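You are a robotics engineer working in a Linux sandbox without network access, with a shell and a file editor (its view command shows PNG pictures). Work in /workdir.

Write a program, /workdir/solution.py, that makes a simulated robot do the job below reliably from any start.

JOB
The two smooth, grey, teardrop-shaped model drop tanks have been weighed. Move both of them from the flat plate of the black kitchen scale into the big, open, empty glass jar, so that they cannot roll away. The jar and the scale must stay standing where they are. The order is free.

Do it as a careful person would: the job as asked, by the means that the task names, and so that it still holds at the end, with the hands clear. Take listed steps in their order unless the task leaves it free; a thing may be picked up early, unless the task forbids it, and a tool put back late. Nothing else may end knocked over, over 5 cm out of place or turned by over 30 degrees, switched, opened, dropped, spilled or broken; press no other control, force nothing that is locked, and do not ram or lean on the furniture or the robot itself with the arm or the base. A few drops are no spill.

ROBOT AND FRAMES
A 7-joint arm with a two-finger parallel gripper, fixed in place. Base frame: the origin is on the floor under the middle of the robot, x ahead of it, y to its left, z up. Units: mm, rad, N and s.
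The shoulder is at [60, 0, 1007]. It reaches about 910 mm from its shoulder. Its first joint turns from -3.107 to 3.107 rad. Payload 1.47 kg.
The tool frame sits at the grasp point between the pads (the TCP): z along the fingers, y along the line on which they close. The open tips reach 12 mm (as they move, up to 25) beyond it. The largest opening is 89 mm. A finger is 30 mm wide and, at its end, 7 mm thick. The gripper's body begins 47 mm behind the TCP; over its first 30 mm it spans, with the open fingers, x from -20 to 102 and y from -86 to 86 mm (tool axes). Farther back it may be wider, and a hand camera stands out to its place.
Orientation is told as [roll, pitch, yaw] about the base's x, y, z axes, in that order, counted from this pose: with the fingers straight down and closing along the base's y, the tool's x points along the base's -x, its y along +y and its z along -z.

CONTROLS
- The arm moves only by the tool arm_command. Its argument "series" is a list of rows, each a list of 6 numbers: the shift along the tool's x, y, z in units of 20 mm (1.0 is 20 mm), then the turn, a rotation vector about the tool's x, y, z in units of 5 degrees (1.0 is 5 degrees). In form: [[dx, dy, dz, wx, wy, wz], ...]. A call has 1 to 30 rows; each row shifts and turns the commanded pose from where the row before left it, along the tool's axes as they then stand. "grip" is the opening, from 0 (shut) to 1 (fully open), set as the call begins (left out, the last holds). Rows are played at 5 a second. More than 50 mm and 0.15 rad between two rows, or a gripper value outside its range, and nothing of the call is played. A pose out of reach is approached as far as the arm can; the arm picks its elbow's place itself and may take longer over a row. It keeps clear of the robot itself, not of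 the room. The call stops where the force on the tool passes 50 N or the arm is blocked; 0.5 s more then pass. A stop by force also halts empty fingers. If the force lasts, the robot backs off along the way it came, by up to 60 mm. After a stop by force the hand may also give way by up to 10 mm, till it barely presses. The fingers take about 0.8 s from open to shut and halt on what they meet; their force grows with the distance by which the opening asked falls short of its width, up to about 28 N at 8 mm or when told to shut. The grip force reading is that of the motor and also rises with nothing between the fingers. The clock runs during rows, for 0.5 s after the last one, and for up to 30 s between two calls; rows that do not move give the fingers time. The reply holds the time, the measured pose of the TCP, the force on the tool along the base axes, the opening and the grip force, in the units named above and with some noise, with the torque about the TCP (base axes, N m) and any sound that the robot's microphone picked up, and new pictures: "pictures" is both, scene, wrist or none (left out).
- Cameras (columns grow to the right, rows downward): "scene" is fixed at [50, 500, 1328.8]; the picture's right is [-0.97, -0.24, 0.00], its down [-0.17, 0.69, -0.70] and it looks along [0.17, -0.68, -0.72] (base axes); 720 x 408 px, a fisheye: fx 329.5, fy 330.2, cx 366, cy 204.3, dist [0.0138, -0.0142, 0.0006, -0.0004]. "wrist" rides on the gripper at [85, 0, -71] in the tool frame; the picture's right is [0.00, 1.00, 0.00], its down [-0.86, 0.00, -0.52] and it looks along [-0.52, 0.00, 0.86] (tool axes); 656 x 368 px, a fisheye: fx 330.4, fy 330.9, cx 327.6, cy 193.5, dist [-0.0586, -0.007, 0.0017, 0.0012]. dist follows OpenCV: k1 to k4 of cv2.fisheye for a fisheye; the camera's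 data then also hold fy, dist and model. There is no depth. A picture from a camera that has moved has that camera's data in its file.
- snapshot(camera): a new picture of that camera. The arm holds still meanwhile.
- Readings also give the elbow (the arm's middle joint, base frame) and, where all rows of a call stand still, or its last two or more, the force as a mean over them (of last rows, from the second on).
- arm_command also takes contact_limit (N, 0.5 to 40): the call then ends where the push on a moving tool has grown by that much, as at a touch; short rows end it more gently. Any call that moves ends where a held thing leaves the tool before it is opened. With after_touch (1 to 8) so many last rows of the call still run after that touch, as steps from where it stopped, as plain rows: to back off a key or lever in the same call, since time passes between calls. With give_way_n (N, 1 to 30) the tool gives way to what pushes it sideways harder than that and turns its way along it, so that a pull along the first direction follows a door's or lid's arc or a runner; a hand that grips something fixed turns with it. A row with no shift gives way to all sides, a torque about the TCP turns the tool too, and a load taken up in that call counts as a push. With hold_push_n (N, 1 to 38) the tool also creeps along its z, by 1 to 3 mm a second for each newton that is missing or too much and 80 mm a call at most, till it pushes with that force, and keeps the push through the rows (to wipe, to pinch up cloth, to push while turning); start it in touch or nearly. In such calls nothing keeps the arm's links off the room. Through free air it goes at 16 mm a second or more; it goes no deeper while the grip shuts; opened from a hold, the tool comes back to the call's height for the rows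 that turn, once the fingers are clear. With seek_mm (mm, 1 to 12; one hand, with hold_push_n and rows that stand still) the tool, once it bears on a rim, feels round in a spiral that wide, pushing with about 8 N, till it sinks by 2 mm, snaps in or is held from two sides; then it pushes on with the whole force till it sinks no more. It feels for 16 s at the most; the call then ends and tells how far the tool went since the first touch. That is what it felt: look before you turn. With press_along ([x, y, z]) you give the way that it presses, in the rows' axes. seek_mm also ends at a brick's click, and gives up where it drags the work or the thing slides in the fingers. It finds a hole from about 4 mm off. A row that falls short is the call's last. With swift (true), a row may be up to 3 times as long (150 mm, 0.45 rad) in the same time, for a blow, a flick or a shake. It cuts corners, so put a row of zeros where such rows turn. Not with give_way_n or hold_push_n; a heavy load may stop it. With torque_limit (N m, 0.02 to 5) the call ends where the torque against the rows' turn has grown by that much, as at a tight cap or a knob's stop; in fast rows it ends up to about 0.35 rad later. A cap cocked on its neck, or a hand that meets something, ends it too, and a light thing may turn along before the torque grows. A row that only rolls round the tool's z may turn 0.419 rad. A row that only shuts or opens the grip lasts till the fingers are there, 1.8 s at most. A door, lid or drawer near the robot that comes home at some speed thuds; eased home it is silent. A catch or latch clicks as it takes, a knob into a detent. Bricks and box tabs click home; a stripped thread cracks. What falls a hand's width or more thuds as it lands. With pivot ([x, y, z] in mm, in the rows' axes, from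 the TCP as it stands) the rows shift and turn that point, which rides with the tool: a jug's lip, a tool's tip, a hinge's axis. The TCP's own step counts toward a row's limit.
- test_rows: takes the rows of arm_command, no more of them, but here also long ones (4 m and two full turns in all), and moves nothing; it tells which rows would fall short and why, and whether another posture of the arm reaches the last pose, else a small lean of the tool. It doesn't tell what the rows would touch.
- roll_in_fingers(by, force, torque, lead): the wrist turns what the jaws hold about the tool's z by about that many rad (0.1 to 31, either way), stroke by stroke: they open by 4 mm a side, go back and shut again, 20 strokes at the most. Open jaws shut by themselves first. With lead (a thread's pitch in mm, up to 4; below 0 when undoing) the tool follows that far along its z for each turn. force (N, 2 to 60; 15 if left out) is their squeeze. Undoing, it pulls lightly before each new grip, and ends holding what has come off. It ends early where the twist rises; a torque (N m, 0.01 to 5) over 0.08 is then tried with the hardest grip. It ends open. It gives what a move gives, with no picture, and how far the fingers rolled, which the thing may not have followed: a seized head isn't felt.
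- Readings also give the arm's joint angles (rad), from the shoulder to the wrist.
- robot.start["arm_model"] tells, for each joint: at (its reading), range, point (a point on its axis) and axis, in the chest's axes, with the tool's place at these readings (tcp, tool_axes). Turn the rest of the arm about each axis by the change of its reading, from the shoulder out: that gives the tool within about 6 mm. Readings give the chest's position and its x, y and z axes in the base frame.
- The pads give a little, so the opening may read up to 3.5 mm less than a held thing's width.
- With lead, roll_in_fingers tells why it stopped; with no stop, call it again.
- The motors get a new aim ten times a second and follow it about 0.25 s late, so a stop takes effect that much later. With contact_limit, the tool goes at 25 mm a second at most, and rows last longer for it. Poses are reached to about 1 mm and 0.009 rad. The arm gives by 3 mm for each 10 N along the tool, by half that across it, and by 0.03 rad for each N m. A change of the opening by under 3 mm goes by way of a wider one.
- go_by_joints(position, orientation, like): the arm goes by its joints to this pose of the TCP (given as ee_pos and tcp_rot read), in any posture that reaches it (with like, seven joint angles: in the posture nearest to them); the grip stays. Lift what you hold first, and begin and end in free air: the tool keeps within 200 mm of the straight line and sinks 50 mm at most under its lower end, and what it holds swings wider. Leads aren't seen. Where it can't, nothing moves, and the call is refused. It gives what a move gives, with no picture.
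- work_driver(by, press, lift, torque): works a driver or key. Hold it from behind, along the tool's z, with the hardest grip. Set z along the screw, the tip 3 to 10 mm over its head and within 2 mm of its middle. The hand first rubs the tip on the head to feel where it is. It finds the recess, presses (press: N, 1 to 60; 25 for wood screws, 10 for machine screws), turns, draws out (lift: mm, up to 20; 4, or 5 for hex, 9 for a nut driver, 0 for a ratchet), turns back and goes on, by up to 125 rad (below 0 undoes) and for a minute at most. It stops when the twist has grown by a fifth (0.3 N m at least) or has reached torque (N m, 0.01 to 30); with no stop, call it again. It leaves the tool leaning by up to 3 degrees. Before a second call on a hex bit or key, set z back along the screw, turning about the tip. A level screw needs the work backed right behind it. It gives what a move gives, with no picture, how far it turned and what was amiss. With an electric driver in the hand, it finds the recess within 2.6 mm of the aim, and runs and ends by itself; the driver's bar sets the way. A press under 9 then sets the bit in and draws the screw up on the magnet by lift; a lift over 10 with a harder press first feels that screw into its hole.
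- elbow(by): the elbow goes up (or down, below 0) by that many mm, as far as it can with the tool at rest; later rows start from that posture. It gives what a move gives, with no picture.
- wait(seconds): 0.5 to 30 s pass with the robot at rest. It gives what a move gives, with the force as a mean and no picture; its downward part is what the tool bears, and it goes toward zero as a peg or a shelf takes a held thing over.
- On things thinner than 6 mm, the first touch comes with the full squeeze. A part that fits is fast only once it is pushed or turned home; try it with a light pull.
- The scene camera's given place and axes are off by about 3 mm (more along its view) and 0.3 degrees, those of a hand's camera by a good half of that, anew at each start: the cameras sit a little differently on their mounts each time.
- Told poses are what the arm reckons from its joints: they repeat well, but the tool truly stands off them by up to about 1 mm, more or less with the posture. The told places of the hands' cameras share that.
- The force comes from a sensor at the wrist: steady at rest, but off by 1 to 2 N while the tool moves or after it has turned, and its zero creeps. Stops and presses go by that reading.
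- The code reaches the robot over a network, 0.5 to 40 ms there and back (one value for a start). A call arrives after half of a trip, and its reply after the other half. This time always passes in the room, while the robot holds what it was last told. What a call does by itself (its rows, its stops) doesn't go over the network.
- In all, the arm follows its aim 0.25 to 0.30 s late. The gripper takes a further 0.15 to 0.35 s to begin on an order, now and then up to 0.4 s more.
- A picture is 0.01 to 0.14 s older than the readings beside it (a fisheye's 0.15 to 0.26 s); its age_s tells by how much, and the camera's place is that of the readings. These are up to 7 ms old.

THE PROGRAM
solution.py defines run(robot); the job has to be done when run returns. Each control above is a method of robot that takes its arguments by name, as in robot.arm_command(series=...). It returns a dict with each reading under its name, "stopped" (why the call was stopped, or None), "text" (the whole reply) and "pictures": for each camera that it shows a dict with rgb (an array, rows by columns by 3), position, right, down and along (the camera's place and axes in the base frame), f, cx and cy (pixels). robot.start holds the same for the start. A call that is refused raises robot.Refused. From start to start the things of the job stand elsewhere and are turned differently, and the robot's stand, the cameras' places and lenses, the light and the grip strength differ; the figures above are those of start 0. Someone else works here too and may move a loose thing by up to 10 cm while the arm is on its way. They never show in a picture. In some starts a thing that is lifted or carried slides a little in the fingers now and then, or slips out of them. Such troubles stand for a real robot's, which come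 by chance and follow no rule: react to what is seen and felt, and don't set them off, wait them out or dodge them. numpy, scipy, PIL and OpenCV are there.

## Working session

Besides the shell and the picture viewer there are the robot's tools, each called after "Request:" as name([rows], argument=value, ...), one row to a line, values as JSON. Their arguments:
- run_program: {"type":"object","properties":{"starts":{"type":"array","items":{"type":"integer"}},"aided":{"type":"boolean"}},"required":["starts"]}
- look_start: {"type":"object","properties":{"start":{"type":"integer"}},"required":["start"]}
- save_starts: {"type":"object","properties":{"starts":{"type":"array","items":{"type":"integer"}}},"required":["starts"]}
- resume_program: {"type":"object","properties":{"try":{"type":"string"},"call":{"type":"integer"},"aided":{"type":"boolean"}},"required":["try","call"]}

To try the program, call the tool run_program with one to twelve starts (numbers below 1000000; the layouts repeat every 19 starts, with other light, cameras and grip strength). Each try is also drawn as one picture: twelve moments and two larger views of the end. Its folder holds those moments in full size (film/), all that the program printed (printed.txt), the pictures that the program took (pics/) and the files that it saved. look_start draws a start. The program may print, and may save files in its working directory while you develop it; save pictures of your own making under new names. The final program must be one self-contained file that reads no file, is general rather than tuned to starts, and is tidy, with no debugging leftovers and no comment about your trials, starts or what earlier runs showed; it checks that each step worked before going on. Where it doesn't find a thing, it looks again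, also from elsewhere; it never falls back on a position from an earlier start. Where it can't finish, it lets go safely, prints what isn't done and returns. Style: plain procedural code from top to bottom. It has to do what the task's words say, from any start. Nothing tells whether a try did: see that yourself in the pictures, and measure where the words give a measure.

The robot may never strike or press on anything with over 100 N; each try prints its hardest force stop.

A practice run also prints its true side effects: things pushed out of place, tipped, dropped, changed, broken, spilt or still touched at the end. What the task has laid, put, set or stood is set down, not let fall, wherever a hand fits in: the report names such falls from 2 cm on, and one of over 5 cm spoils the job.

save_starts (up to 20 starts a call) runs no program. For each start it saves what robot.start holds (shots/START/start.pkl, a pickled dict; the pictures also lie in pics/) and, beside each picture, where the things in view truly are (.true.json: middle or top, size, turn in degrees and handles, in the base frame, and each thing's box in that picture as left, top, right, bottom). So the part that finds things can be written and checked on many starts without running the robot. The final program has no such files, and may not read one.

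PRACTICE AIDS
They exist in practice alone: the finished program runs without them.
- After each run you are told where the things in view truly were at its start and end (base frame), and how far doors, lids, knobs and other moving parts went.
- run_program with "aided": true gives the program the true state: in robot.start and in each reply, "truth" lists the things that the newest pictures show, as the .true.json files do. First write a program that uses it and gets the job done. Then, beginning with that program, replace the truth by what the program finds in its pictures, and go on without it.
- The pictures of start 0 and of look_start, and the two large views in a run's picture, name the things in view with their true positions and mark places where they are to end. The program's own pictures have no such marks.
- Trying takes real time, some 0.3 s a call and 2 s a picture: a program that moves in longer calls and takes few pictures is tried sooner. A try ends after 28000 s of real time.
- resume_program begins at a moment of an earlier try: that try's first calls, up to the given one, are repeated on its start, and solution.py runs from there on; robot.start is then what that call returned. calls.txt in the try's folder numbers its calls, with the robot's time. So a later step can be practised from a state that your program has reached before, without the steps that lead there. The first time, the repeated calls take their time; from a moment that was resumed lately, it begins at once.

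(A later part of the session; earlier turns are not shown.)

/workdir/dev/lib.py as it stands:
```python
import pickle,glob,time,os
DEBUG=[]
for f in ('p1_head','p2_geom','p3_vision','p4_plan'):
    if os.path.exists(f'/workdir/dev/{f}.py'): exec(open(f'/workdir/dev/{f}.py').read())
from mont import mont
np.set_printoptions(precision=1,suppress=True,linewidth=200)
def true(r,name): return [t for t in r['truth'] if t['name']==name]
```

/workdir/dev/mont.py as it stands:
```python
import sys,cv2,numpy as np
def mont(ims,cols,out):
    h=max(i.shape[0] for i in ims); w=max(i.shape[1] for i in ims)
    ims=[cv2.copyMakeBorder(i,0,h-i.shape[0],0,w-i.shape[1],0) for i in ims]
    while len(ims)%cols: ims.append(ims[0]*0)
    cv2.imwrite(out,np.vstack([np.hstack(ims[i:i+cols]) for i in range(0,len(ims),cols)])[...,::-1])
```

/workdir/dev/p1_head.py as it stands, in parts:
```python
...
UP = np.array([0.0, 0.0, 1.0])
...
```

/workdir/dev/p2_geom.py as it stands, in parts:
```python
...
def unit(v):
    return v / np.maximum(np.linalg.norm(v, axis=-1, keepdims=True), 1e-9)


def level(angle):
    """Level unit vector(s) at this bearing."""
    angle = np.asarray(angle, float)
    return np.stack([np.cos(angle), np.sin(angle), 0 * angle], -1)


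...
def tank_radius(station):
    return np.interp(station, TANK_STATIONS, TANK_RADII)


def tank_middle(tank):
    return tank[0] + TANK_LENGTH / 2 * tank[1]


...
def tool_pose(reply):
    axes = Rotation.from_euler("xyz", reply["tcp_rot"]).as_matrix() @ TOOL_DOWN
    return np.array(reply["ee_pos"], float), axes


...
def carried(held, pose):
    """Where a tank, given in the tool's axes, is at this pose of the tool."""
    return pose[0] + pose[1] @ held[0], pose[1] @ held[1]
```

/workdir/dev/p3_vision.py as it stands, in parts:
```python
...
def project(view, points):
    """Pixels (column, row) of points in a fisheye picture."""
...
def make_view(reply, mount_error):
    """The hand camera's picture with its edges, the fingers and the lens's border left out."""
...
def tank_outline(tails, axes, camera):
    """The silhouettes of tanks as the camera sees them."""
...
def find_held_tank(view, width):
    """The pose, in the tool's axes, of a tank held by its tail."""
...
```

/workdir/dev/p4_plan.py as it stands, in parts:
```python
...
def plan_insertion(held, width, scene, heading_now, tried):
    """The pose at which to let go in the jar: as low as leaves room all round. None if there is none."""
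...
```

Request:
run_program(starts=[0,1,2], aided=true)

```text
start 0: the program ran to its end; ended at 241 s after 116 calls; force stops 0; side effects: none; picture: runs/005_start0/film.png
truly, at the start (base frame, mm): model drop tank middle [549.0, 333.0, 769.0], turned -120.0 degrees; waste jar middle [374.0, 490.0, 786.0], turned 48.0 degrees; model drop tank middle [615.0, 296.0, 769.0], turned -167.0 degrees
truly, at the end (base frame, mm): model drop tank middle [389.0, 489.0, 795.0], turned -1.0 degrees; waste jar middle [376.0, 490.0, 786.0], turned 49.0 degrees; model drop tank middle [375.0, 504.0, 793.0], turned 31.0 degrees; paint stirrer middle [396.0, 686.0, 742.0], turned -47.0 degrees; spare mixing cup middle [502.0, 693.0, 759.0], turned -5.0 degrees; paint stirrer middle [414.0, 718.0, 742.0], turned -41.0 degrees; spare mixing cup middle [565.0, 693.0, 759.0], turned 35.0 degrees; art brush middle [615.0, 502.0, 745.0], turned -37.0 degrees; spare mixing cup middle [523.0, 764.0, 759.0], turned -45.0 degrees; kitchen scale middle [580.0, 340.0, 749.0], turned -45.0 degrees; kitchen scale tare button middle [558.0, 240.0, 759.0], slid to -0.0 (shut 0.0, open 2.0); waste jar lid middle [725.0, 676.0, 746.0], turned -45.0 degrees; sponge middle [778.0, 538.0, 756.0]; air hose middle [481.0, 906.0, 763.0]
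truly, parts that move: kitchen scale tare button slides from 0 (shut) to 2 (open) mm: -0 at the start, -0 to -0 on the way, -0 at the end
Both tanks stand in the jar.

start 1: the program ran to its end; ended at 201 s after 103 calls; force stops 0; side effects: none; picture: runs/005_start1/film.png
truly, at the start (base frame, mm): model drop tank middle [529.0, 379.0, 769.0], turned -119.0 degrees; waste jar middle [453.0, 509.0, 786.0], turned 149.0 degrees; model drop tank middle [587.0, 284.0, 769.0], turned -61.0 degrees; kitchen scale tare button middle [558.0, 240.0, 759.0], slid to -0.0 (shut 0.0, open 2.0)
truly, at the end (base frame, mm): model drop tank middle [468.0, 508.0, 795.0], turned 15.0 degrees; waste jar middle [454.0, 509.0, 786.0], turned 149.0 degrees; model drop tank middle [446.0, 504.0, 789.0], turned -37.0 degrees; kitchen scale tare button middle [558.0, 240.0, 759.0], slid to -0.0 (shut 0.0, open 2.0); kitchen scale middle [580.0, 339.0, 749.0], turned -45.0 degrees; art brush middle [615.0, 502.0, 745.0], turned -37.0 degrees; left model wing middle [815.0, 292.0, 747.0], turned -45.0 degrees; sponge middle [778.0, 537.0, 756.0]; spare mixing cup middle [566.0, 693.0, 759.0], turned 35.0 degrees
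truly, parts that move: kitchen scale tare button slides from 0 (shut) to 2 (open) mm: -0 at the start, -0 to -0 on the way, -0 at the end; shaker switch turns from -14 (shut) to 14 (open) degrees: -14 at the start, -14 to -14 on the way, -14 at the end
Both tanks stand in the jar.

start 2: the program ran to its end; ended at 274 s after 137 calls; force stops 0; side effects: none; picture: runs/005_start2/film.png
truly, at the start (base frame, mm): model drop tank middle [551.0, 414.0, 769.0], turned -157.0 degrees; waste jar middle [364.0, 545.0, 786.0], turned 137.0 degrees; model drop tank middle [554.0, 310.0, 769.0], turned 28.0 degrees
truly, at the end (base frame, mm): model drop tank middle [375.0, 535.0, 794.0], turned -49.0 degrees; waste jar middle [364.0, 545.0, 786.0], turned 137.0 degrees; model drop tank middle [363.0, 555.0, 789.0], turned -15.0 degrees; kitchen scale middle [544.0, 375.0, 749.0], turned -45.0 degrees; paint stirrer middle [361.0, 721.0, 742.0], turned -47.0 degrees; art brush middle [580.0, 537.0, 745.0], turned -37.0 degrees; spare mixing cup middle [467.0, 728.0, 759.0], turned -5.0 degrees; paint stirrer middle [379.0, 753.0, 742.0], turned -41.0 degrees; spare mixing cup middle [530.0, 728.0, 759.0], turned 35.0 degrees; spare mixing cup middle [488.0, 799.0, 759.0], turned -45.0 degrees
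truly, parts that move: kitchen scale tare button slides from 0 (shut) to 2 (open) mm: -0 at the start, -0 to -0 on the way, -0 at the end; shaker switch turns from -14 (shut) to 14 (open) degrees: -14 at the start, -14 to -14 on the way, -14 at the end; airbrush trigger slides from 0 (shut) to 4 (open) mm: -0 at the start, -0 to -0 on the way, -0 at the end
Both tanks stand in the jar.
```

```bash
cd /workdir/dev; cat > log.py <<'E'
from lib import *
import sys
np.set_printoptions(precision=2)
D,S=pickle.load(open(f'../runs/{sys.argv[1]}/log.pkl','rb'))
skip=set(sys.argv[2].split(',')) if len(sys.argv)>2 else {'move','colour','option'}
def f(x):
    if isinstance(x,(float,np.floating)): return f'{x:.2f}'
    if isinstance(x,np.ndarray): return np.array2string(x,precision=1 if np.abs(x).max()>20 else 2)
    if isinstance(x,list): return '['+' '.join(f(y) for y in x)+']'
    return str(x)
for d in D:
    if d[0] in skip: continue
    if d[0]=='tank' and d[1]<0.1: continue
    if d[0]=='pic':
        r=S[d[1]][1]
        print('pic',d[1],'t=%.0f w=%.1f'%(r['clock'],r['width']),np.round(r['ee_pos']),[(t['name'][-4:],np.round(t['centre'],1).tolist()) for t in r.get('truth',[]) if t['name'] in('model drop tank','waste jar')])
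    else: print('   ',*[f(x) for x in d])
E
python3 log.py 005_start0
```

```text
pic 0 t=6 w=88.8 [ 285.  484. 1011.] [('tank', [549.0, 333.0, 769.0]), (' jar', [374.0, 490.0, 786.0]), ('tank', [615.0, 296.0, 769.0])]
pic 1 t=9 w=88.8 [ 437.  377. 1012.] [('tank', [549.0, 333.0, 769.0]), (' jar', [374.0, 490.0, 786.0]), ('tank', [615.0, 296.0, 769.0])]
pic 2 t=12 w=88.8 [ 544.  225. 1012.] [('tank', [549.0, 333.0, 769.0]), (' jar', [374.0, 490.0, 786.0]), ('tank', [615.0, 296.0, 769.0])]
    mount 0.70 [-0.59 -1.57 -2.58]
    jar 0.58 0.23 [371.6 489.9]
pic 3 t=20 w=88.8 [525. 357. 931.] [('tank', [549.0, 333.0, 769.0]), (' jar', [374.0, 490.0, 786.0]), ('tank', [615.0, 296.0, 769.0])]
pic 4 t=22 w=88.8 [571. 286. 931.] [('tank', [549.0, 333.0, 769.0]), (' jar', [374.0, 490.0, 786.0]), ('tank', [615.0, 296.0, 769.0])]
    tank 0.58 [548.4 334.8 768.2]
    tank 0.48 [613.1 297.  768.2]
    tank 0.15 [626.3 427.2 768.2]
    tank 0.15 [660.9 393.7 768.2]
    tank 0.14 [663.6 390.7 768.2]
    tank 0.13 [646.8 407.  768.2]
    grip [548.4 334.8 768.2] {'by_tail': True, 'roll': 0, 'opening': 30, 'tilt': 50, 'way': 1}
pic 5 t=30 w=30.0 [525. 294. 832.] [('tank', [549.0, 333.0, 769.0]), (' jar', [374.0, 490.0, 786.0]), ('tank', [615.0, 296.0, 769.0])]
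    tank 0.48 [611.2 295.8 768.2]
    tank 0.43 [547.4 331.6 768.2]
    tank 0.23 [642.4 454.8 750.2]
    tank 0.22 [630.5 470.9 750.2]
    tank 0.18 [656.7 444.  750.2]
    tank 0.14 [648.1 426.3 768.2]
    tank 0.13 [654.4 444.6 750.2]
    tank 0.11 [644.6 454.3 750.2]
    tank 0.10 [668.  430.  750.2]
pic 6 t=44 w=8.4 [328. 420. 964.] [('tank', [319.0, 421.0, 913.0]), (' jar', [374.0, 490.0, 786.0]), ('tank', [615.0, 296.0, 769.0])]
    held 0.20 [ 0.84  0.   19.69 -4.  ] 19.69
pic 7 t=47 w=8.4 [347. 568. 963.] [('tank', [338.0, 570.0, 912.0]), (' jar', [374.0, 490.0, 786.0]), ('tank', [615.0, 296.0, 769.0])]
    held 0.03 [  0.79   0.    13.69 -12.  ] 19.69
    jar 0.53 0.07 [373.6 489.1]
    inside []
pic 8 t=50 w=8.4 [347. 568. 963.] [('tank', [338.0, 570.0, 912.0]), (' jar', [374.0, 490.0, 786.0]), ('tank', [615.0, 296.0, 769.0])]
    held 0.02 [  0.73   0.    16.69 -12.  ] 19.69
    heldat [342.3 568.7 912.8] 40.20
pic 9 t=52 w=8.4 [347. 568. 963.] [('tank', [338.0, 570.0, 912.0]), (' jar', [374.0, 490.0, 786.0]), ('tank', [615.0, 296.0, 769.0])]
    held 0.04 [  0.73   0.    16.69 -12.  ] 19.69
pic 10 t=74 w=22.0 [329. 419. 965.] [('tank', [559.0, 327.0, 769.0]), (' jar', [374.0, 490.0, 786.0]), ('tank', [614.0, 299.0, 769.0])]
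pic 11 t=76 w=22.0 [350. 568. 963.] [('tank', [559.0, 327.0, 769.0]), (' jar', [374.0, 490.0, 786.0]), ('tank', [614.0, 299.0, 769.0])]
    jar 0.53 0.09 [373.6 489.1]
    inside []
pic 12 t=87 w=88.8 [523. 356. 932.] [('tank', [559.0, 327.0, 769.0]), (' jar', [374.0, 490.0, 786.0]), ('tank', [614.0, 299.0, 769.0])]
pic 13 t=89 w=88.8 [570. 284. 931.] [('tank', [559.0, 327.0, 769.0]), (' jar', [374.0, 490.0, 786.0]), ('tank', [614.0, 299.0, 769.0])]
    tank 0.65 [558.6 327.8 768.2]
    tank 0.64 [612.9 300.  768.2]
    tank 0.19 [629.7 424.2 768.2]
    tank 0.15 [661.2 392.9 768.2]
    tank 0.14 [646.9 406.5 768.2]
    tank 0.14 [644.3 409.5 768.2]
    tank 0.12 [658.1 395.9 768.2]
    tank 0.12 [645.9 407.5 768.2]
    tank 0.11 [621.8 474.8 750.2]
    tank 0.11 [627.6 469.3 750.2]
    grip [558.6 327.8 768.2] {'by_tail': True, 'roll': 0, 'opening': 30, 'tilt': 50, 'way': 1}
pic 14 t=97 w=30.0 [526. 295. 832.] [('tank', [559.0, 327.0, 769.0]), (' jar', [374.0, 490.0, 786.0]), ('tank', [614.0, 299.0, 769.0])]
    tank 0.57 [557.3 325.8 768.2]
    tank 0.56 [612.3 299.3 768.2]
    tank 0.21 [646.2 452.  750.2]
    tank 0.20 [630.7 470.8 750.2]
    tank 0.15 [657.7 441.3 750.2]
    tank 0.14 [665.1 434.8 750.2]
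    tank 0.13 [639.3 458.9 750.2]
pic 15 t=112 w=7.6 [330. 420. 964.] [('tank', [322.0, 422.0, 912.0]), (' jar', [374.0, 490.0, 786.0]), ('tank', [614.0, 299.0, 769.0])]
    held 0.23 [ 1.   0.  20.8  4. ] 17.85
pic 16 t=115 w=7.6 [349. 568. 964.] [('tank', [341.0, 570.0, 913.0]), (' jar', [374.0, 490.0, 786.0]), ('tank', [614.0, 299.0, 769.0])]
    held 0.04 [ 0.94  0.03 14.85 -4.  ] 17.85
    jar 0.57 0.11 [373.4 489.3]
    inside []
pic 17 t=119 w=7.6 [349. 568. 964.] [('tank', [341.0, 570.0, 913.0]), (' jar', [374.0, 490.0, 786.0]), ('tank', [614.0, 299.0, 769.0])]
    held 0.04 [ 0.94  0.03 14.85 -4.  ] 17.85
    heldat [342.5 570.2 909.2] 49.27
pic 18 t=125 w=7.6 [366. 486. 918.] [('tank', [384.0, 488.0, 869.0]), (' jar', [374.0, 490.0, 786.0]), ('tank', [614.0, 299.0, 769.0])]
    jar 0.27 0 [372.6 489.3]
    jar 0.27 0.18 [372.6 489.3]
pic 19 t=128 w=7.6 [365. 489. 883.] [('tank', [382.0, 490.0, 833.0]), (' jar', [374.0, 490.0, 786.0]), ('tank', [614.0, 299.0, 769.0])]
    jar 0.37 0 [373.6 489.8]
    jar 0.37 0.19 [373.6 489.8]
pic 20 t=132 w=7.6 [363. 488. 848.] [('tank', [380.0, 489.0, 799.0]), (' jar', [374.0, 490.0, 786.0]), ('tank', [614.0, 299.0, 769.0])]
    jar 0.46 0 [373.9 489.8]
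    jar 0.46 0.23 [373.9 489.8]
pic 21 t=134 w=15.3 [363. 488. 848.] [('tank', [387.0, 489.0, 795.0]), (' jar', [374.0, 490.0, 786.0]), ('tank', [614.0, 299.0, 769.0])]
pic 22 t=141 w=15.3 [330. 419. 963.] [('tank', [387.0, 489.0, 795.0]), (' jar', [374.0, 490.0, 786.0]), ('tank', [614.0, 299.0, 769.0])]
pic 23 t=144 w=15.3 [349. 568. 964.] [('tank', [387.0, 489.0, 795.0]), (' jar', [374.0, 490.0, 786.0]), ('tank', [614.0, 299.0, 769.0])]
    jar 0.42 0.09 [373.7 489. ]
    tank 0.26 [386.9 489.2 793.3]
    tank 0.11 [384.1 510.9 784. ]
    inside [[386.9 489.2 793.3]]
pic 24 t=154 w=88.3 [524. 355. 932.] [('tank', [387.0, 489.0, 795.0]), (' jar', [374.0, 490.0, 786.0]), ('tank', [614.0, 299.0, 769.0])]
pic 25 t=156 w=88.3 [570. 283. 930.] [('tank', [387.0, 489.0, 795.0]), (' jar', [374.0, 490.0, 786.0]), ('tank', [614.0, 299.0, 769.0])]
    tank 0.62 [612.8 299.9 768.2]
    tank 0.19 [662.9 391.4 768.2]
    tank 0.16 [627.2 426.1 768.2]
    tank 0.15 [632.8 420.9 768.2]
    tank 0.12 [622.5 474.1 750.2]
    tank 0.11 [641.1 450.4 750.2]
    tank 0.11 [660.6 463.6 750.2]
    tank 0.10 [634.7 456.1 750.2]
    grip [612.8 299.9 768.2] {'by_tail': True, 'roll': 0, 'opening': 30, 'tilt': 50, 'way': 1}
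pic 26 t=164 w=29.5 [568. 288. 832.] [('tank', [387.0, 489.0, 795.0]), (' jar', [374.0, 490.0, 786.0]), ('tank', [614.0, 299.0, 769.0])]
    tank 0.64 [612.4 299.1 768.2]
    tank 0.16 [644.1 458.3 750.2]
    tank 0.16 [632.3 443.3 768.2]
    tank 0.15 [649.3 425.6 768.2]
    tank 0.13 [660.8 381.1 768.2]
    tank 0.13 [653.1 443.6 750.2]
    tank 0.13 [634.8 438.9 768.2]
    tank 0.13 [626.3 448.3 768.2]
    tank 0.12 [652.6 445.6 750.2]
    tank 0.11 [718.8 342.4 750.2]
    tank 0.10 [706.1 333.7 750.2]
pic 27 t=177 w=7.6 [458. 501. 965.] [('tank', [387.0, 489.0, 795.0]), (' jar', [374.0, 490.0, 786.0]), ('tank', [463.0, 494.0, 914.0])]
    held 0.21 [ 0.9 -0.  23.8  0. ] 17.85
pic 28 t=180 w=7.6 [328. 420. 964.] [('tank', [387.0, 489.0, 795.0]), (' jar', [374.0, 490.0, 786.0]), ('tank', [334.0, 413.0, 913.0])]
    held 0.25 [ 0.9 -0.  23.8  0. ] 17.85
    jar 0.52 0.09 [374.9 491.5]
    tank 0.20 [388.9 491.9 791. ]
    inside [[388.9 491.9 791. ]]
pic 29 t=184 w=7.6 [328. 420. 964.] [('tank', [387.0, 489.0, 795.0]), (' jar', [374.0, 490.0, 786.0]), ('tank', [334.0, 413.0, 913.0])]
    held 0.27 [ 0.9 -0.  23.8  0. ] 17.85
    heldat [332.6 414.2 915.5] 46.36
pic 30 t=191 w=7.6 [387. 489. 916.] [('tank', [387.0, 489.0, 795.0]), (' jar', [374.0, 490.0, 786.0]), ('tank', [378.0, 505.0, 868.0])]
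    jar 0.34 0 [375.2 489.7]
    jar 0.34 0.26 [375.2 489.7]
pic 31 t=194 w=7.6 [381. 485. 882.] [('tank', [387.0, 489.0, 795.0]), (' jar', [374.0, 490.0, 786.0]), ('tank', [372.0, 501.0, 834.0])]
    jar 0.38 0 [375.2 490. ]
    jar 0.38 0.31 [375.2 490. ]
pic 32 t=198 w=7.6 [375. 482. 848.] [('tank', [387.0, 489.0, 795.0]), (' jar', [374.0, 490.0, 786.0]), ('tank', [366.0, 499.0, 799.0])]
    jar 0.47 0 [374.9 490.5]
    jar 0.47 0.30 [374.9 490.5]
pic 33 t=200 w=15.3 [375. 482. 848.] [('tank', [389.0, 490.0, 795.0]), (' jar', [376.0, 490.0, 786.0]), ('tank', [375.0, 504.0, 794.0])]
pic 34 t=208 w=15.3 [456. 503. 964.] [('tank', [389.0, 489.0, 795.0]), (' jar', [376.0, 490.0, 786.0]), ('tank', [375.0, 504.0, 793.0])]
pic 35 t=211 w=15.3 [330. 422. 964.] [('tank', [389.0, 489.0, 795.0]), (' jar', [376.0, 490.0, 786.0]), ('tank', [375.0, 504.0, 793.0])]
    jar 0.47 0.07 [376.6 491.5]
    tank 0.21 [392.5 495.  800.1]
    tank 0.13 [375.1 504.4 786.5]
    tank 0.10 [374.6 507.3 791.6]
    tank 0.10 [373.9 507.3 789.3]
    inside [[392.5 495.  800.1]]
pic 36 t=220 w=88.3 [523. 355. 930.] [('tank', [389.0, 489.0, 795.0]), (' jar', [376.0, 490.0, 786.0]), ('tank', [375.0, 504.0, 793.0])]
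pic 37 t=222 w=88.3 [571. 284. 931.] [('tank', [389.0, 489.0, 795.0]), (' jar', [376.0, 490.0, 786.0]), ('tank', [375.0, 504.0, 793.0])]
    tank 0.18 [629.6 424.2 768.2]
    tank 0.18 [663.1 391.2 768.2]
    tank 0.13 [647.1 406.4 768.2]
    tank 0.11 [620.5 475.9 750.2]
    tank 0.11 [659.3 464.4 750.2]
    tank 0.11 [635.9 455.4 750.2]
    tank 0.11 [628.  468.9 750.2]
    tank 0.10 [654.3 469.2 750.2]
    tank 0.10 [641.2 412.5 768.2]
pic 38 t=230 w=88.3 [333. 423. 964.] [('tank', [389.0, 489.0, 795.0]), (' jar', [376.0, 490.0, 786.0]), ('tank', [375.0, 504.0, 793.0])]
pic 39 t=233 w=88.3 [351. 570. 964.] [('tank', [389.0, 489.0, 795.0]), (' jar', [376.0, 490.0, 786.0]), ('tank', [375.0, 504.0, 793.0])]
    jar 0.41 0.10 [375.4 489. ]
    tank 0.21 [373.3 504.2 793.2]
    tank 0.13 [389.  489.4 793.8]
    tank 0.11 [391.  490.5 790.7]
    tank 0.11 [391.  490.5 790.7]
    tank 0.11 [387.1 491.3 802.2]
    inside [[373.3 504.2 793.2]]
pic 40 t=238 w=88.3 [293. 486. 964.] [('tank', [389.0, 489.0, 795.0]), (' jar', [376.0, 490.0, 786.0]), ('tank', [375.0, 504.0, 793.0])]
pic 41 t=241 w=88.3 [415. 538. 964.] [('tank', [389.0, 489.0, 795.0]), (' jar', [376.0, 490.0, 786.0]), ('tank', [375.0, 504.0, 793.0])]
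    jar 0.36 0.10 [374.4 490. ]
    tank 0.24 [373.5 505.  792.3]
    tank 0.22 [388.9 490.1 795.5]
    inside [[373.5 505.  792.3] [388.9 490.1 795.5]]
```

View /workdir/runs/005_start0/film.png

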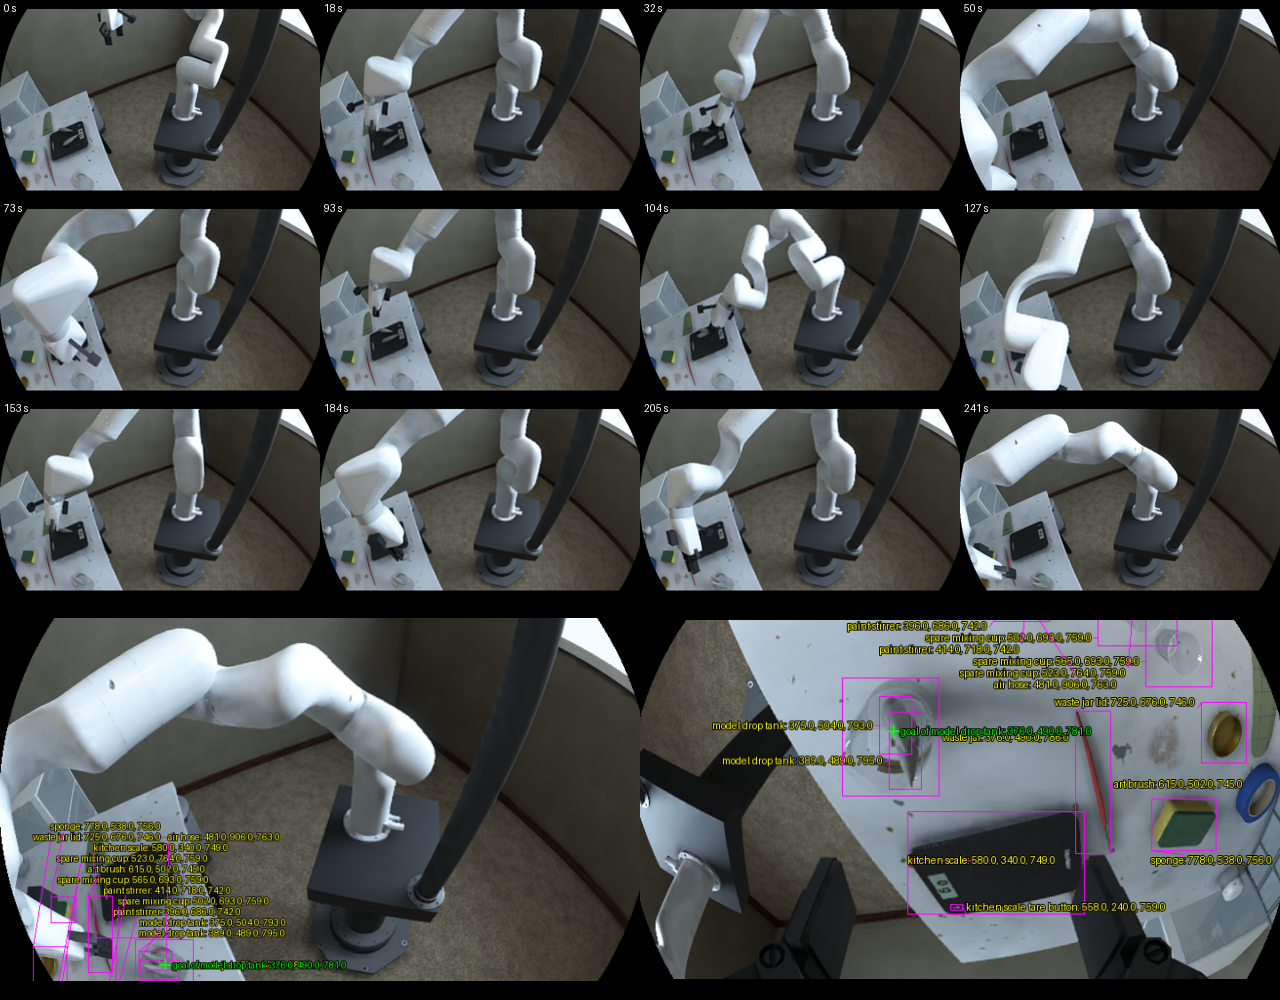

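```bash
cd /workdir/dev; cat > t7.py <<'E'
from lib import *
import sys
D,S=pickle.load(open(f'../runs/{sys.argv[1]}/log.pkl','rb'))
me=[d for d in D if d[0]=='mount'][0][2]
ims=[]
for i in map(int,sys.argv[2].split(',')):
    r=S[i][1]; v=make_view(r,me); h=find_held_tank(v,r['width']); t=carried(h,v['tool'])
    im=v['rgb'].copy(); im=(255*(im/255.)**0.6).astype(np.uint8); im[v['seen']==0,0]=im[v['seen']==0,0]//2+60
    im=cv2.resize(im,None,fx=2,fy=2,interpolation=cv2.INTER_CUBIC)
    for p in project(v,tank_outline(t[0][None],t[1][None],v['position'])[0][0]): cv2.circle(im,tuple((2*p+.5).round().astype(int)),1,(0,255,0),-1)
    ims.append(im[:,400:900]); print(true(r,'model drop tank'))
mont(ims,4,'o.png')
E
python3 t7.py 005_start0 6,7,15,27 | cut -c1-400
```

```text
[{'name': 'model drop tank', 'centre': [319.0, 421.0, 913.0], 'size': [103.0, 20.0, 24.0], 'yaw': -8.0, 'tilt': 59, 'foot_top_z': [862.0, 963.0]}, {'name': 'model drop tank', 'centre': [615.0, 296.0, 769.0], 'size': [102.0, 20.0, 24.0], 'yaw': -167.0, 'tilt': 1, 'foot_top_z': [757.0, 782.0]}]
[{'name': 'model drop tank', 'centre': [338.0, 570.0, 912.0], 'size': [103.0, 20.0, 24.0], 'yaw': -8.0, 'tilt': 59, 'foot_top_z': [862.0, 963.0]}, {'name': 'model drop tank', 'centre': [615.0, 296.0, 769.0], 'size': [102.0, 20.0, 24.0], 'yaw': -167.0, 'tilt': 1, 'foot_top_z': [757.0, 782.0]}]
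[{'name': 'model drop tank', 'centre': [322.0, 422.0, 912.0], 'size': [103.0, 20.0, 24.0], 'yaw': -11.0, 'tilt': 62, 'foot_top_z': [860.0, 964.0]}, {'name': 'model drop tank', 'centre': [614.0, 299.0, 769.0], 'size': [102.0, 20.0, 24.0], 'yaw': -166.0, 'tilt': 18, 'foot_top_z': [754.0, 784.0]}]
[{'name': 'model drop tank', 'centre': [387.0, 489.0, 795.0], 'size': [103.0, 20.0, 24.0], 'yaw': -1.0, 'tilt': 80, 'foot_top_z': [742.0, 849.0]}, {'name': 'model drop tank', 'centre': [463.0, 494.0, 914.0], 'size': [102.0, 20.0, 24.0], 'yaw': 123.0, 'tilt': 60, 'foot_top_z': [863.0, 965.0]}]
```

View /workdir/dev/o.png

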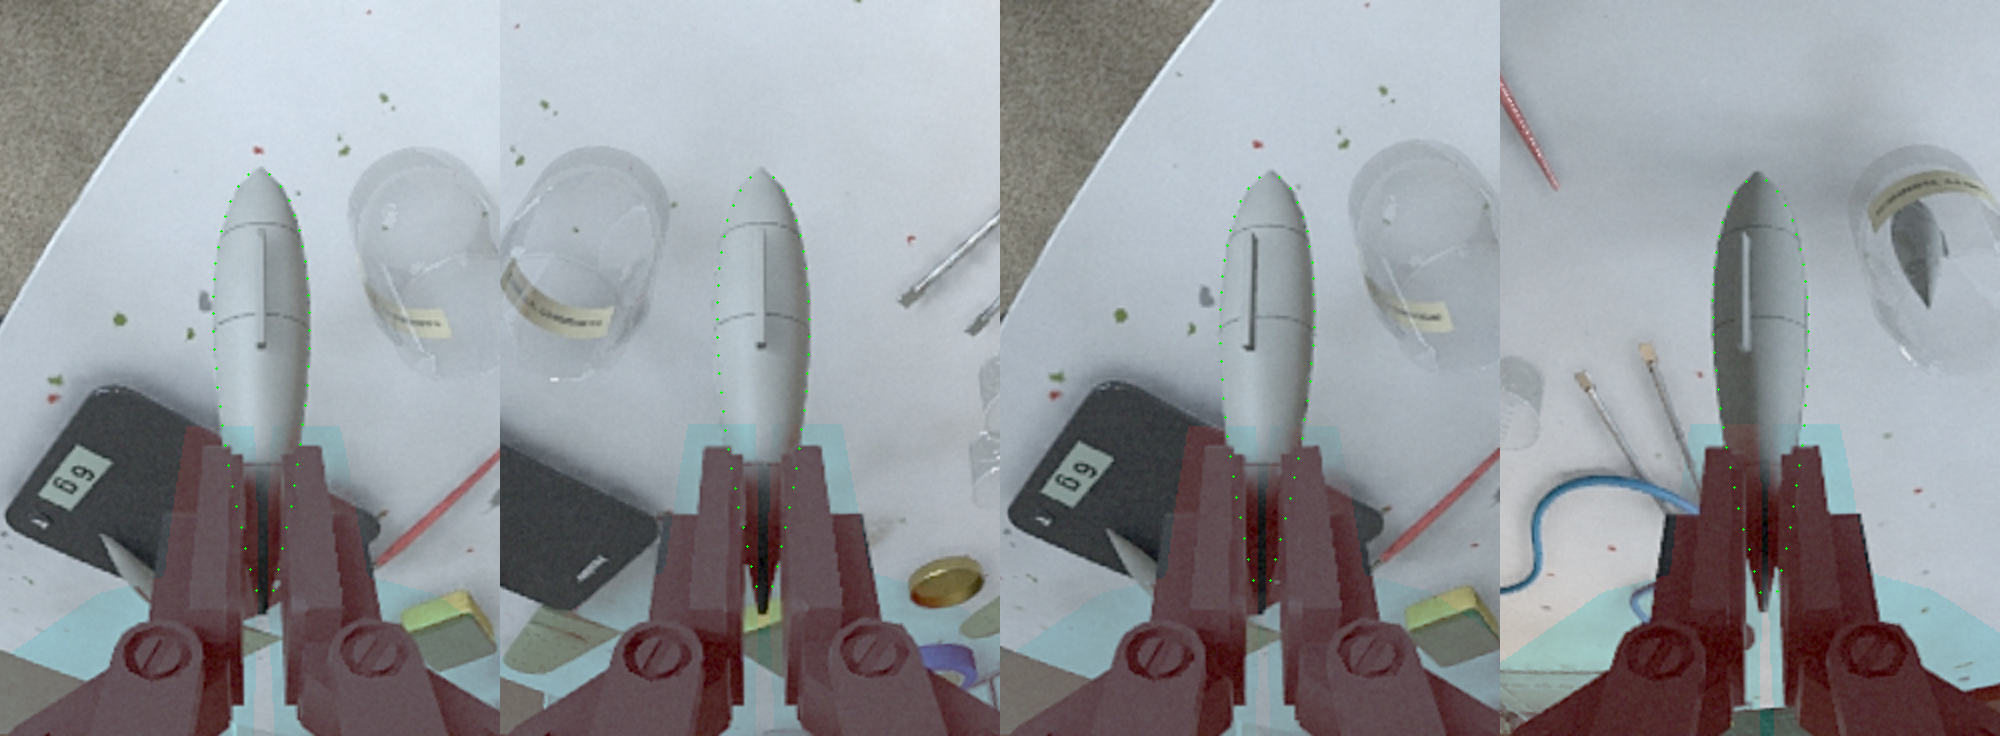

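```bash
cd /workdir/dev; cat >> lib.py <<'E'
def load(run): 
    D,S=pickle.load(open(f'/workdir/runs/{run}/log.pkl','rb'))
    return D,[s[1] for s in S],[d for d in D if d[0]=='mount'][0][2]
def true_held(r):
    p,A=tool_pose(r)
    ts=[t for t in true(r,'model drop tank') if np.linalg.norm(np.array(t['centre'])-p)<65]
    if not ts or r['grip_force']<5 or r['width']>14: return None
    t=min(ts,key=lambda t:np.linalg.norm((np.array(t['centre'])-p)@A-[18,0,48]))
    return (np.array(t['centre'])-p)@A,t
E
cat > t8.py <<'E'
from lib import *
for run in ('005_start0','005_start1','005_start2'):
    D,S,me=load(run)
    for i,r in enumerate(S):
        h=true_held(r)
        if h:
            c,t=h; A=tool_pose(r)[1]; ax=-(level(np.radians(t['yaw']))*np.cos(np.radians(t['tilt']))+UP*np.sin(np.radians(t['tilt'])))@A
            print(run,i,round(r['width'],1),c,round(np.degrees(np.arctan2(ax[2],ax[0])),1),round(ax[1],2),t['tilt'])
for tilt in (50,42,35):
  for bite in (21,15,10):
    jar=np.array([374,490,740.]); th=np.radians(tilt); a=np.array([np.cos(th),0,np.sin(th)]); h=(np.array([-15+8.7/np.sin(th),0,25])-bite*a,a)
    DEBUG.clear(); g=plan_insertion(h,8*bite/21,dict(jar=jar,inside=[]),2,[]); print(tilt,bite,tank_middle(h),[(d[1],round(d[2],1),round(d[3],1),round(d[4][4],1)) for d in DEBUG][-2:])
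E
python3 t8.py
```

```text
005_start0 6 8.4 [17.9  0.3 48.2] 49.1 0.01 59
005_start0 7 8.4 [18.2  0.4 48.6] 48.7 0.01 59
005_start0 8 8.4 [18.2  0.4 48.6] 48.7 0.01 59
005_start0 9 8.4 [18.2  0.4 48.7] 48.7 0.01 59
005_start0 15 7.6 [17.2  1.  49.2] 51.8 0.03 62
005_start0 16 7.6 [17.   0.6 49.1] 52.2 0.03 62
005_start0 17 7.6 [17.   0.6 49. ] 51.1 0.03 61
005_start0 18 7.6 [16.4  1.1 49.9] 49.6 0.03 87
005_start0 19 7.6 [17.3  0.8 49.7] 50.2 0.02 88
005_start0 20 7.6 [16.5  0.  49.2] 50.2 0.02 88
005_start0 27 7.6 [17.5 -0.8 48.7] 50.1 -0.01 60
005_start0 28 7.6 [17.6 -1.2 48.8] 50.9 -0.0 61
005_start0 29 7.6 [17.6 -1.2 48.8] 50.9 -0.0 61
005_start0 30 7.6 [17.5 -1.3 48.5] 51.7 -0.21 91
005_start0 31 7.6 [17.7 -0.9 48.9] 51.7 -0.21 91
005_start0 32 7.6 [17.2 -1.5 49.4] 51.8 -0.22 91
005_start1 6 8.0 [18.7 -0.4 49.3] 49.0 -0.0 59
005_start1 7 8.0 [18.3  0.1 48.9] 49.2 0.0 59
005_start1 8 8.0 [18.3  0.1 48.9] 49.2 0.0 59
005_start1 9 8.0 [17.8  0.7 48.7] 48.9 -0.0 86
005_start1 10 8.0 [18.2 -0.  49. ] 49.0 -0.0 86
005_start1 11 8.0 [18.2 -0.4 48.9] 49.4 -0.0 86
005_start1 25 9.2 [15.6  0.7 47.1] 49.0 0.03 59
005_start1 26 9.2 [15.6  1.1 46.6] 49.8 0.02 60
005_start1 27 9.2 [15.6  1.1 46.6] 49.8 0.02 60
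005_start1 28 9.2 [15.8  1.1 46.9] 49.7 0.02 60
005_start1 29 9.2 [15.7  0.4 47.1] 48.9 0.02 59
005_start1 30 9.2 [15.7  0.4 47.1] 48.9 0.02 59
005_start1 31 9.2 [16.   0.9 47. ] 49.6 0.02 72
005_start1 32 9.2 [16.1  0.6 46.9] 47.9 0.01 70
005_start1 33 9.2 [15.9  0.  46.2] 47.5 0.0 70
005_start2 6 7.7 [18.5  1.8 49.9] 49.0 0.05 59
005_start2 7 7.7 [18.3  1.8 49.6] 48.9 0.04 59
005_start2 8 7.7 [18.3  1.8 49.7] 48.9 0.04 59
005_start2 9 7.7 [18.6  1.6 50.3] 45.7 -0.02 92
005_start2 10 7.7 [18.7  1.5 49.9] 45.6 -0.03 92
005_start2 11 7.7 [17.8  1.5 49.4] 45.9 -0.02 92
005_start2 24 7.7 [17.3  0.9 49.1] 51.3 0.04 61
005_start2 25 7.7 [17.1  1.2 49. ] 51.9 0.04 62
005_start2 26 7.7 [17.2  1.2 48.9] 51.9 0.04 62
005_start2 27 7.7 [17.8  0.3 49.9] 51.3 0.03 61
005_start2 28 7.7 [17.8  1.  49. ] 51.9 0.03 62
005_start2 29 7.7 [17.8  1.  49.1] 51.9 0.03 62
005_start2 30 7.7 [17.4 -0.7 49.3] 55.5 -0.11 83
005_start2 31 7.1 [18.2  0.9 49.5] 55.4 -0.1 83
005_start2 32 6.8 [18.7  0.1 50.2] 54.3 -0.1 82
50 21 [15.8  0.  48.2] [(125, np.float64(4.0), np.float64(4.0), np.float64(3.2)), (145, np.float64(4.3), np.float64(3.9), np.float64(3.2))]
50 15 [19.7  0.  52.8] [(125, np.float64(0.3), np.float64(4.7), np.float64(0.0)), (145, np.float64(0.5), np.float64(4.7), np.float64(0.0))]
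50 10 [22.9  0.  56.6] [(125, np.float64(0.3), np.float64(4.7), np.float64(0.0)), (145, np.float64(0.5), np.float64(4.7), np.float64(0.0))]
42 21 [20.5  0.  45.2] [(125, np.float64(5.4), np.float64(4.1), np.float64(4.9)), (145, np.float64(5.6), np.float64(3.9), np.float64(4.5))]
42 15 [24.9  0.  49.3] [(125, np.float64(0.3), np.float64(4.7), np.float64(0.0)), (145, np.float64(0.5), np.float64(4.7), np.float64(0.0))]
42 10 [28.7  0.  52.6] [(125, np.float64(0.3), np.float64(4.7), np.float64(0.0)), (145, np.float64(0.5), np.float64(4.7), np.float64(0.0))]
35 21 [24.9  0.  42.4] [(125, np.float64(7.0), np.float64(3.8), np.float64(6.0)), (145, np.float64(7.2), np.float64(4.0), np.float64(6.3))]
35 15 [29.9  0.  45.8] [(125, np.float64(0.5), np.float64(4.2), np.float64(0.0)), (145, np.float64(0.7), np.float64(4.2), np.float64(0.0))]
35 10 [34.   0.  48.7] [(125, np.float64(0.3), np.float64(4.7), np.float64(0.0)), (145, np.float64(0.5), np.float64(4.7), np.float64(0.0))]
```

```bash
cd /workdir/dev; cat > t9.py <<'E'
from lib import *
ims=[]
for run,i,c,sl,sk in (('005_start0',7,(18.1,.4,48.5),48.8,.01),('005_start0',28,(17.5,-1.1,48.9),50.7,-.01),('005_start1',7,(18.2,0,48.95),49.1,0),('005_start1',26,(15.7,.8,46.8),49.4,.02),('005_start2',7,(18.4,1.7,49.8),48.9,.04)):
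    D,S,me=load(run); r=S[i]; v=make_view(r,me); sl=np.radians(sl)
    a=unit(np.array([np.cos(sl),sk,np.sin(sl)])); up=np.array([np.sin(sl),0,-np.cos(sl)]); h=(np.array(c)-1.8*up-51.25*a,a); t=carried(h,v['tool']); upw=v['tool'][1]@up; sw=np.cross(upw,t[1])
    im=v['rgb'].copy(); im=(255*(im/255.)**0.7).astype(np.uint8)
    K=4; im=cv2.resize(im,None,fx=K,fy=K,interpolation=cv2.INTER_CUBIC)
    def dots(P,c):
        for p in project(v,P): cv2.circle(im,tuple((K*p+(K-1)/2).round().astype(int)),1,c,-1)
    dots(tank_outline(t[0][None],t[1][None],v['position'])[0][0],(0,255,0))
    dots(np.array([t[0],t[0]+102.5*t[1]]),(255,0,0))
    for s in (26,51,72):
        an=np.linspace(-1.2,1.2,9)[:,None]; dots(t[0]+s*t[1]+tank_radius(s)*(np.cos(an)*upw+np.sin(an)*sw),(255,0,0))
    ims.append(im[250:1300,1150:1500])
mont(ims,5,'o.png')
E
python3 t9.py
```

```text
(no output)
```

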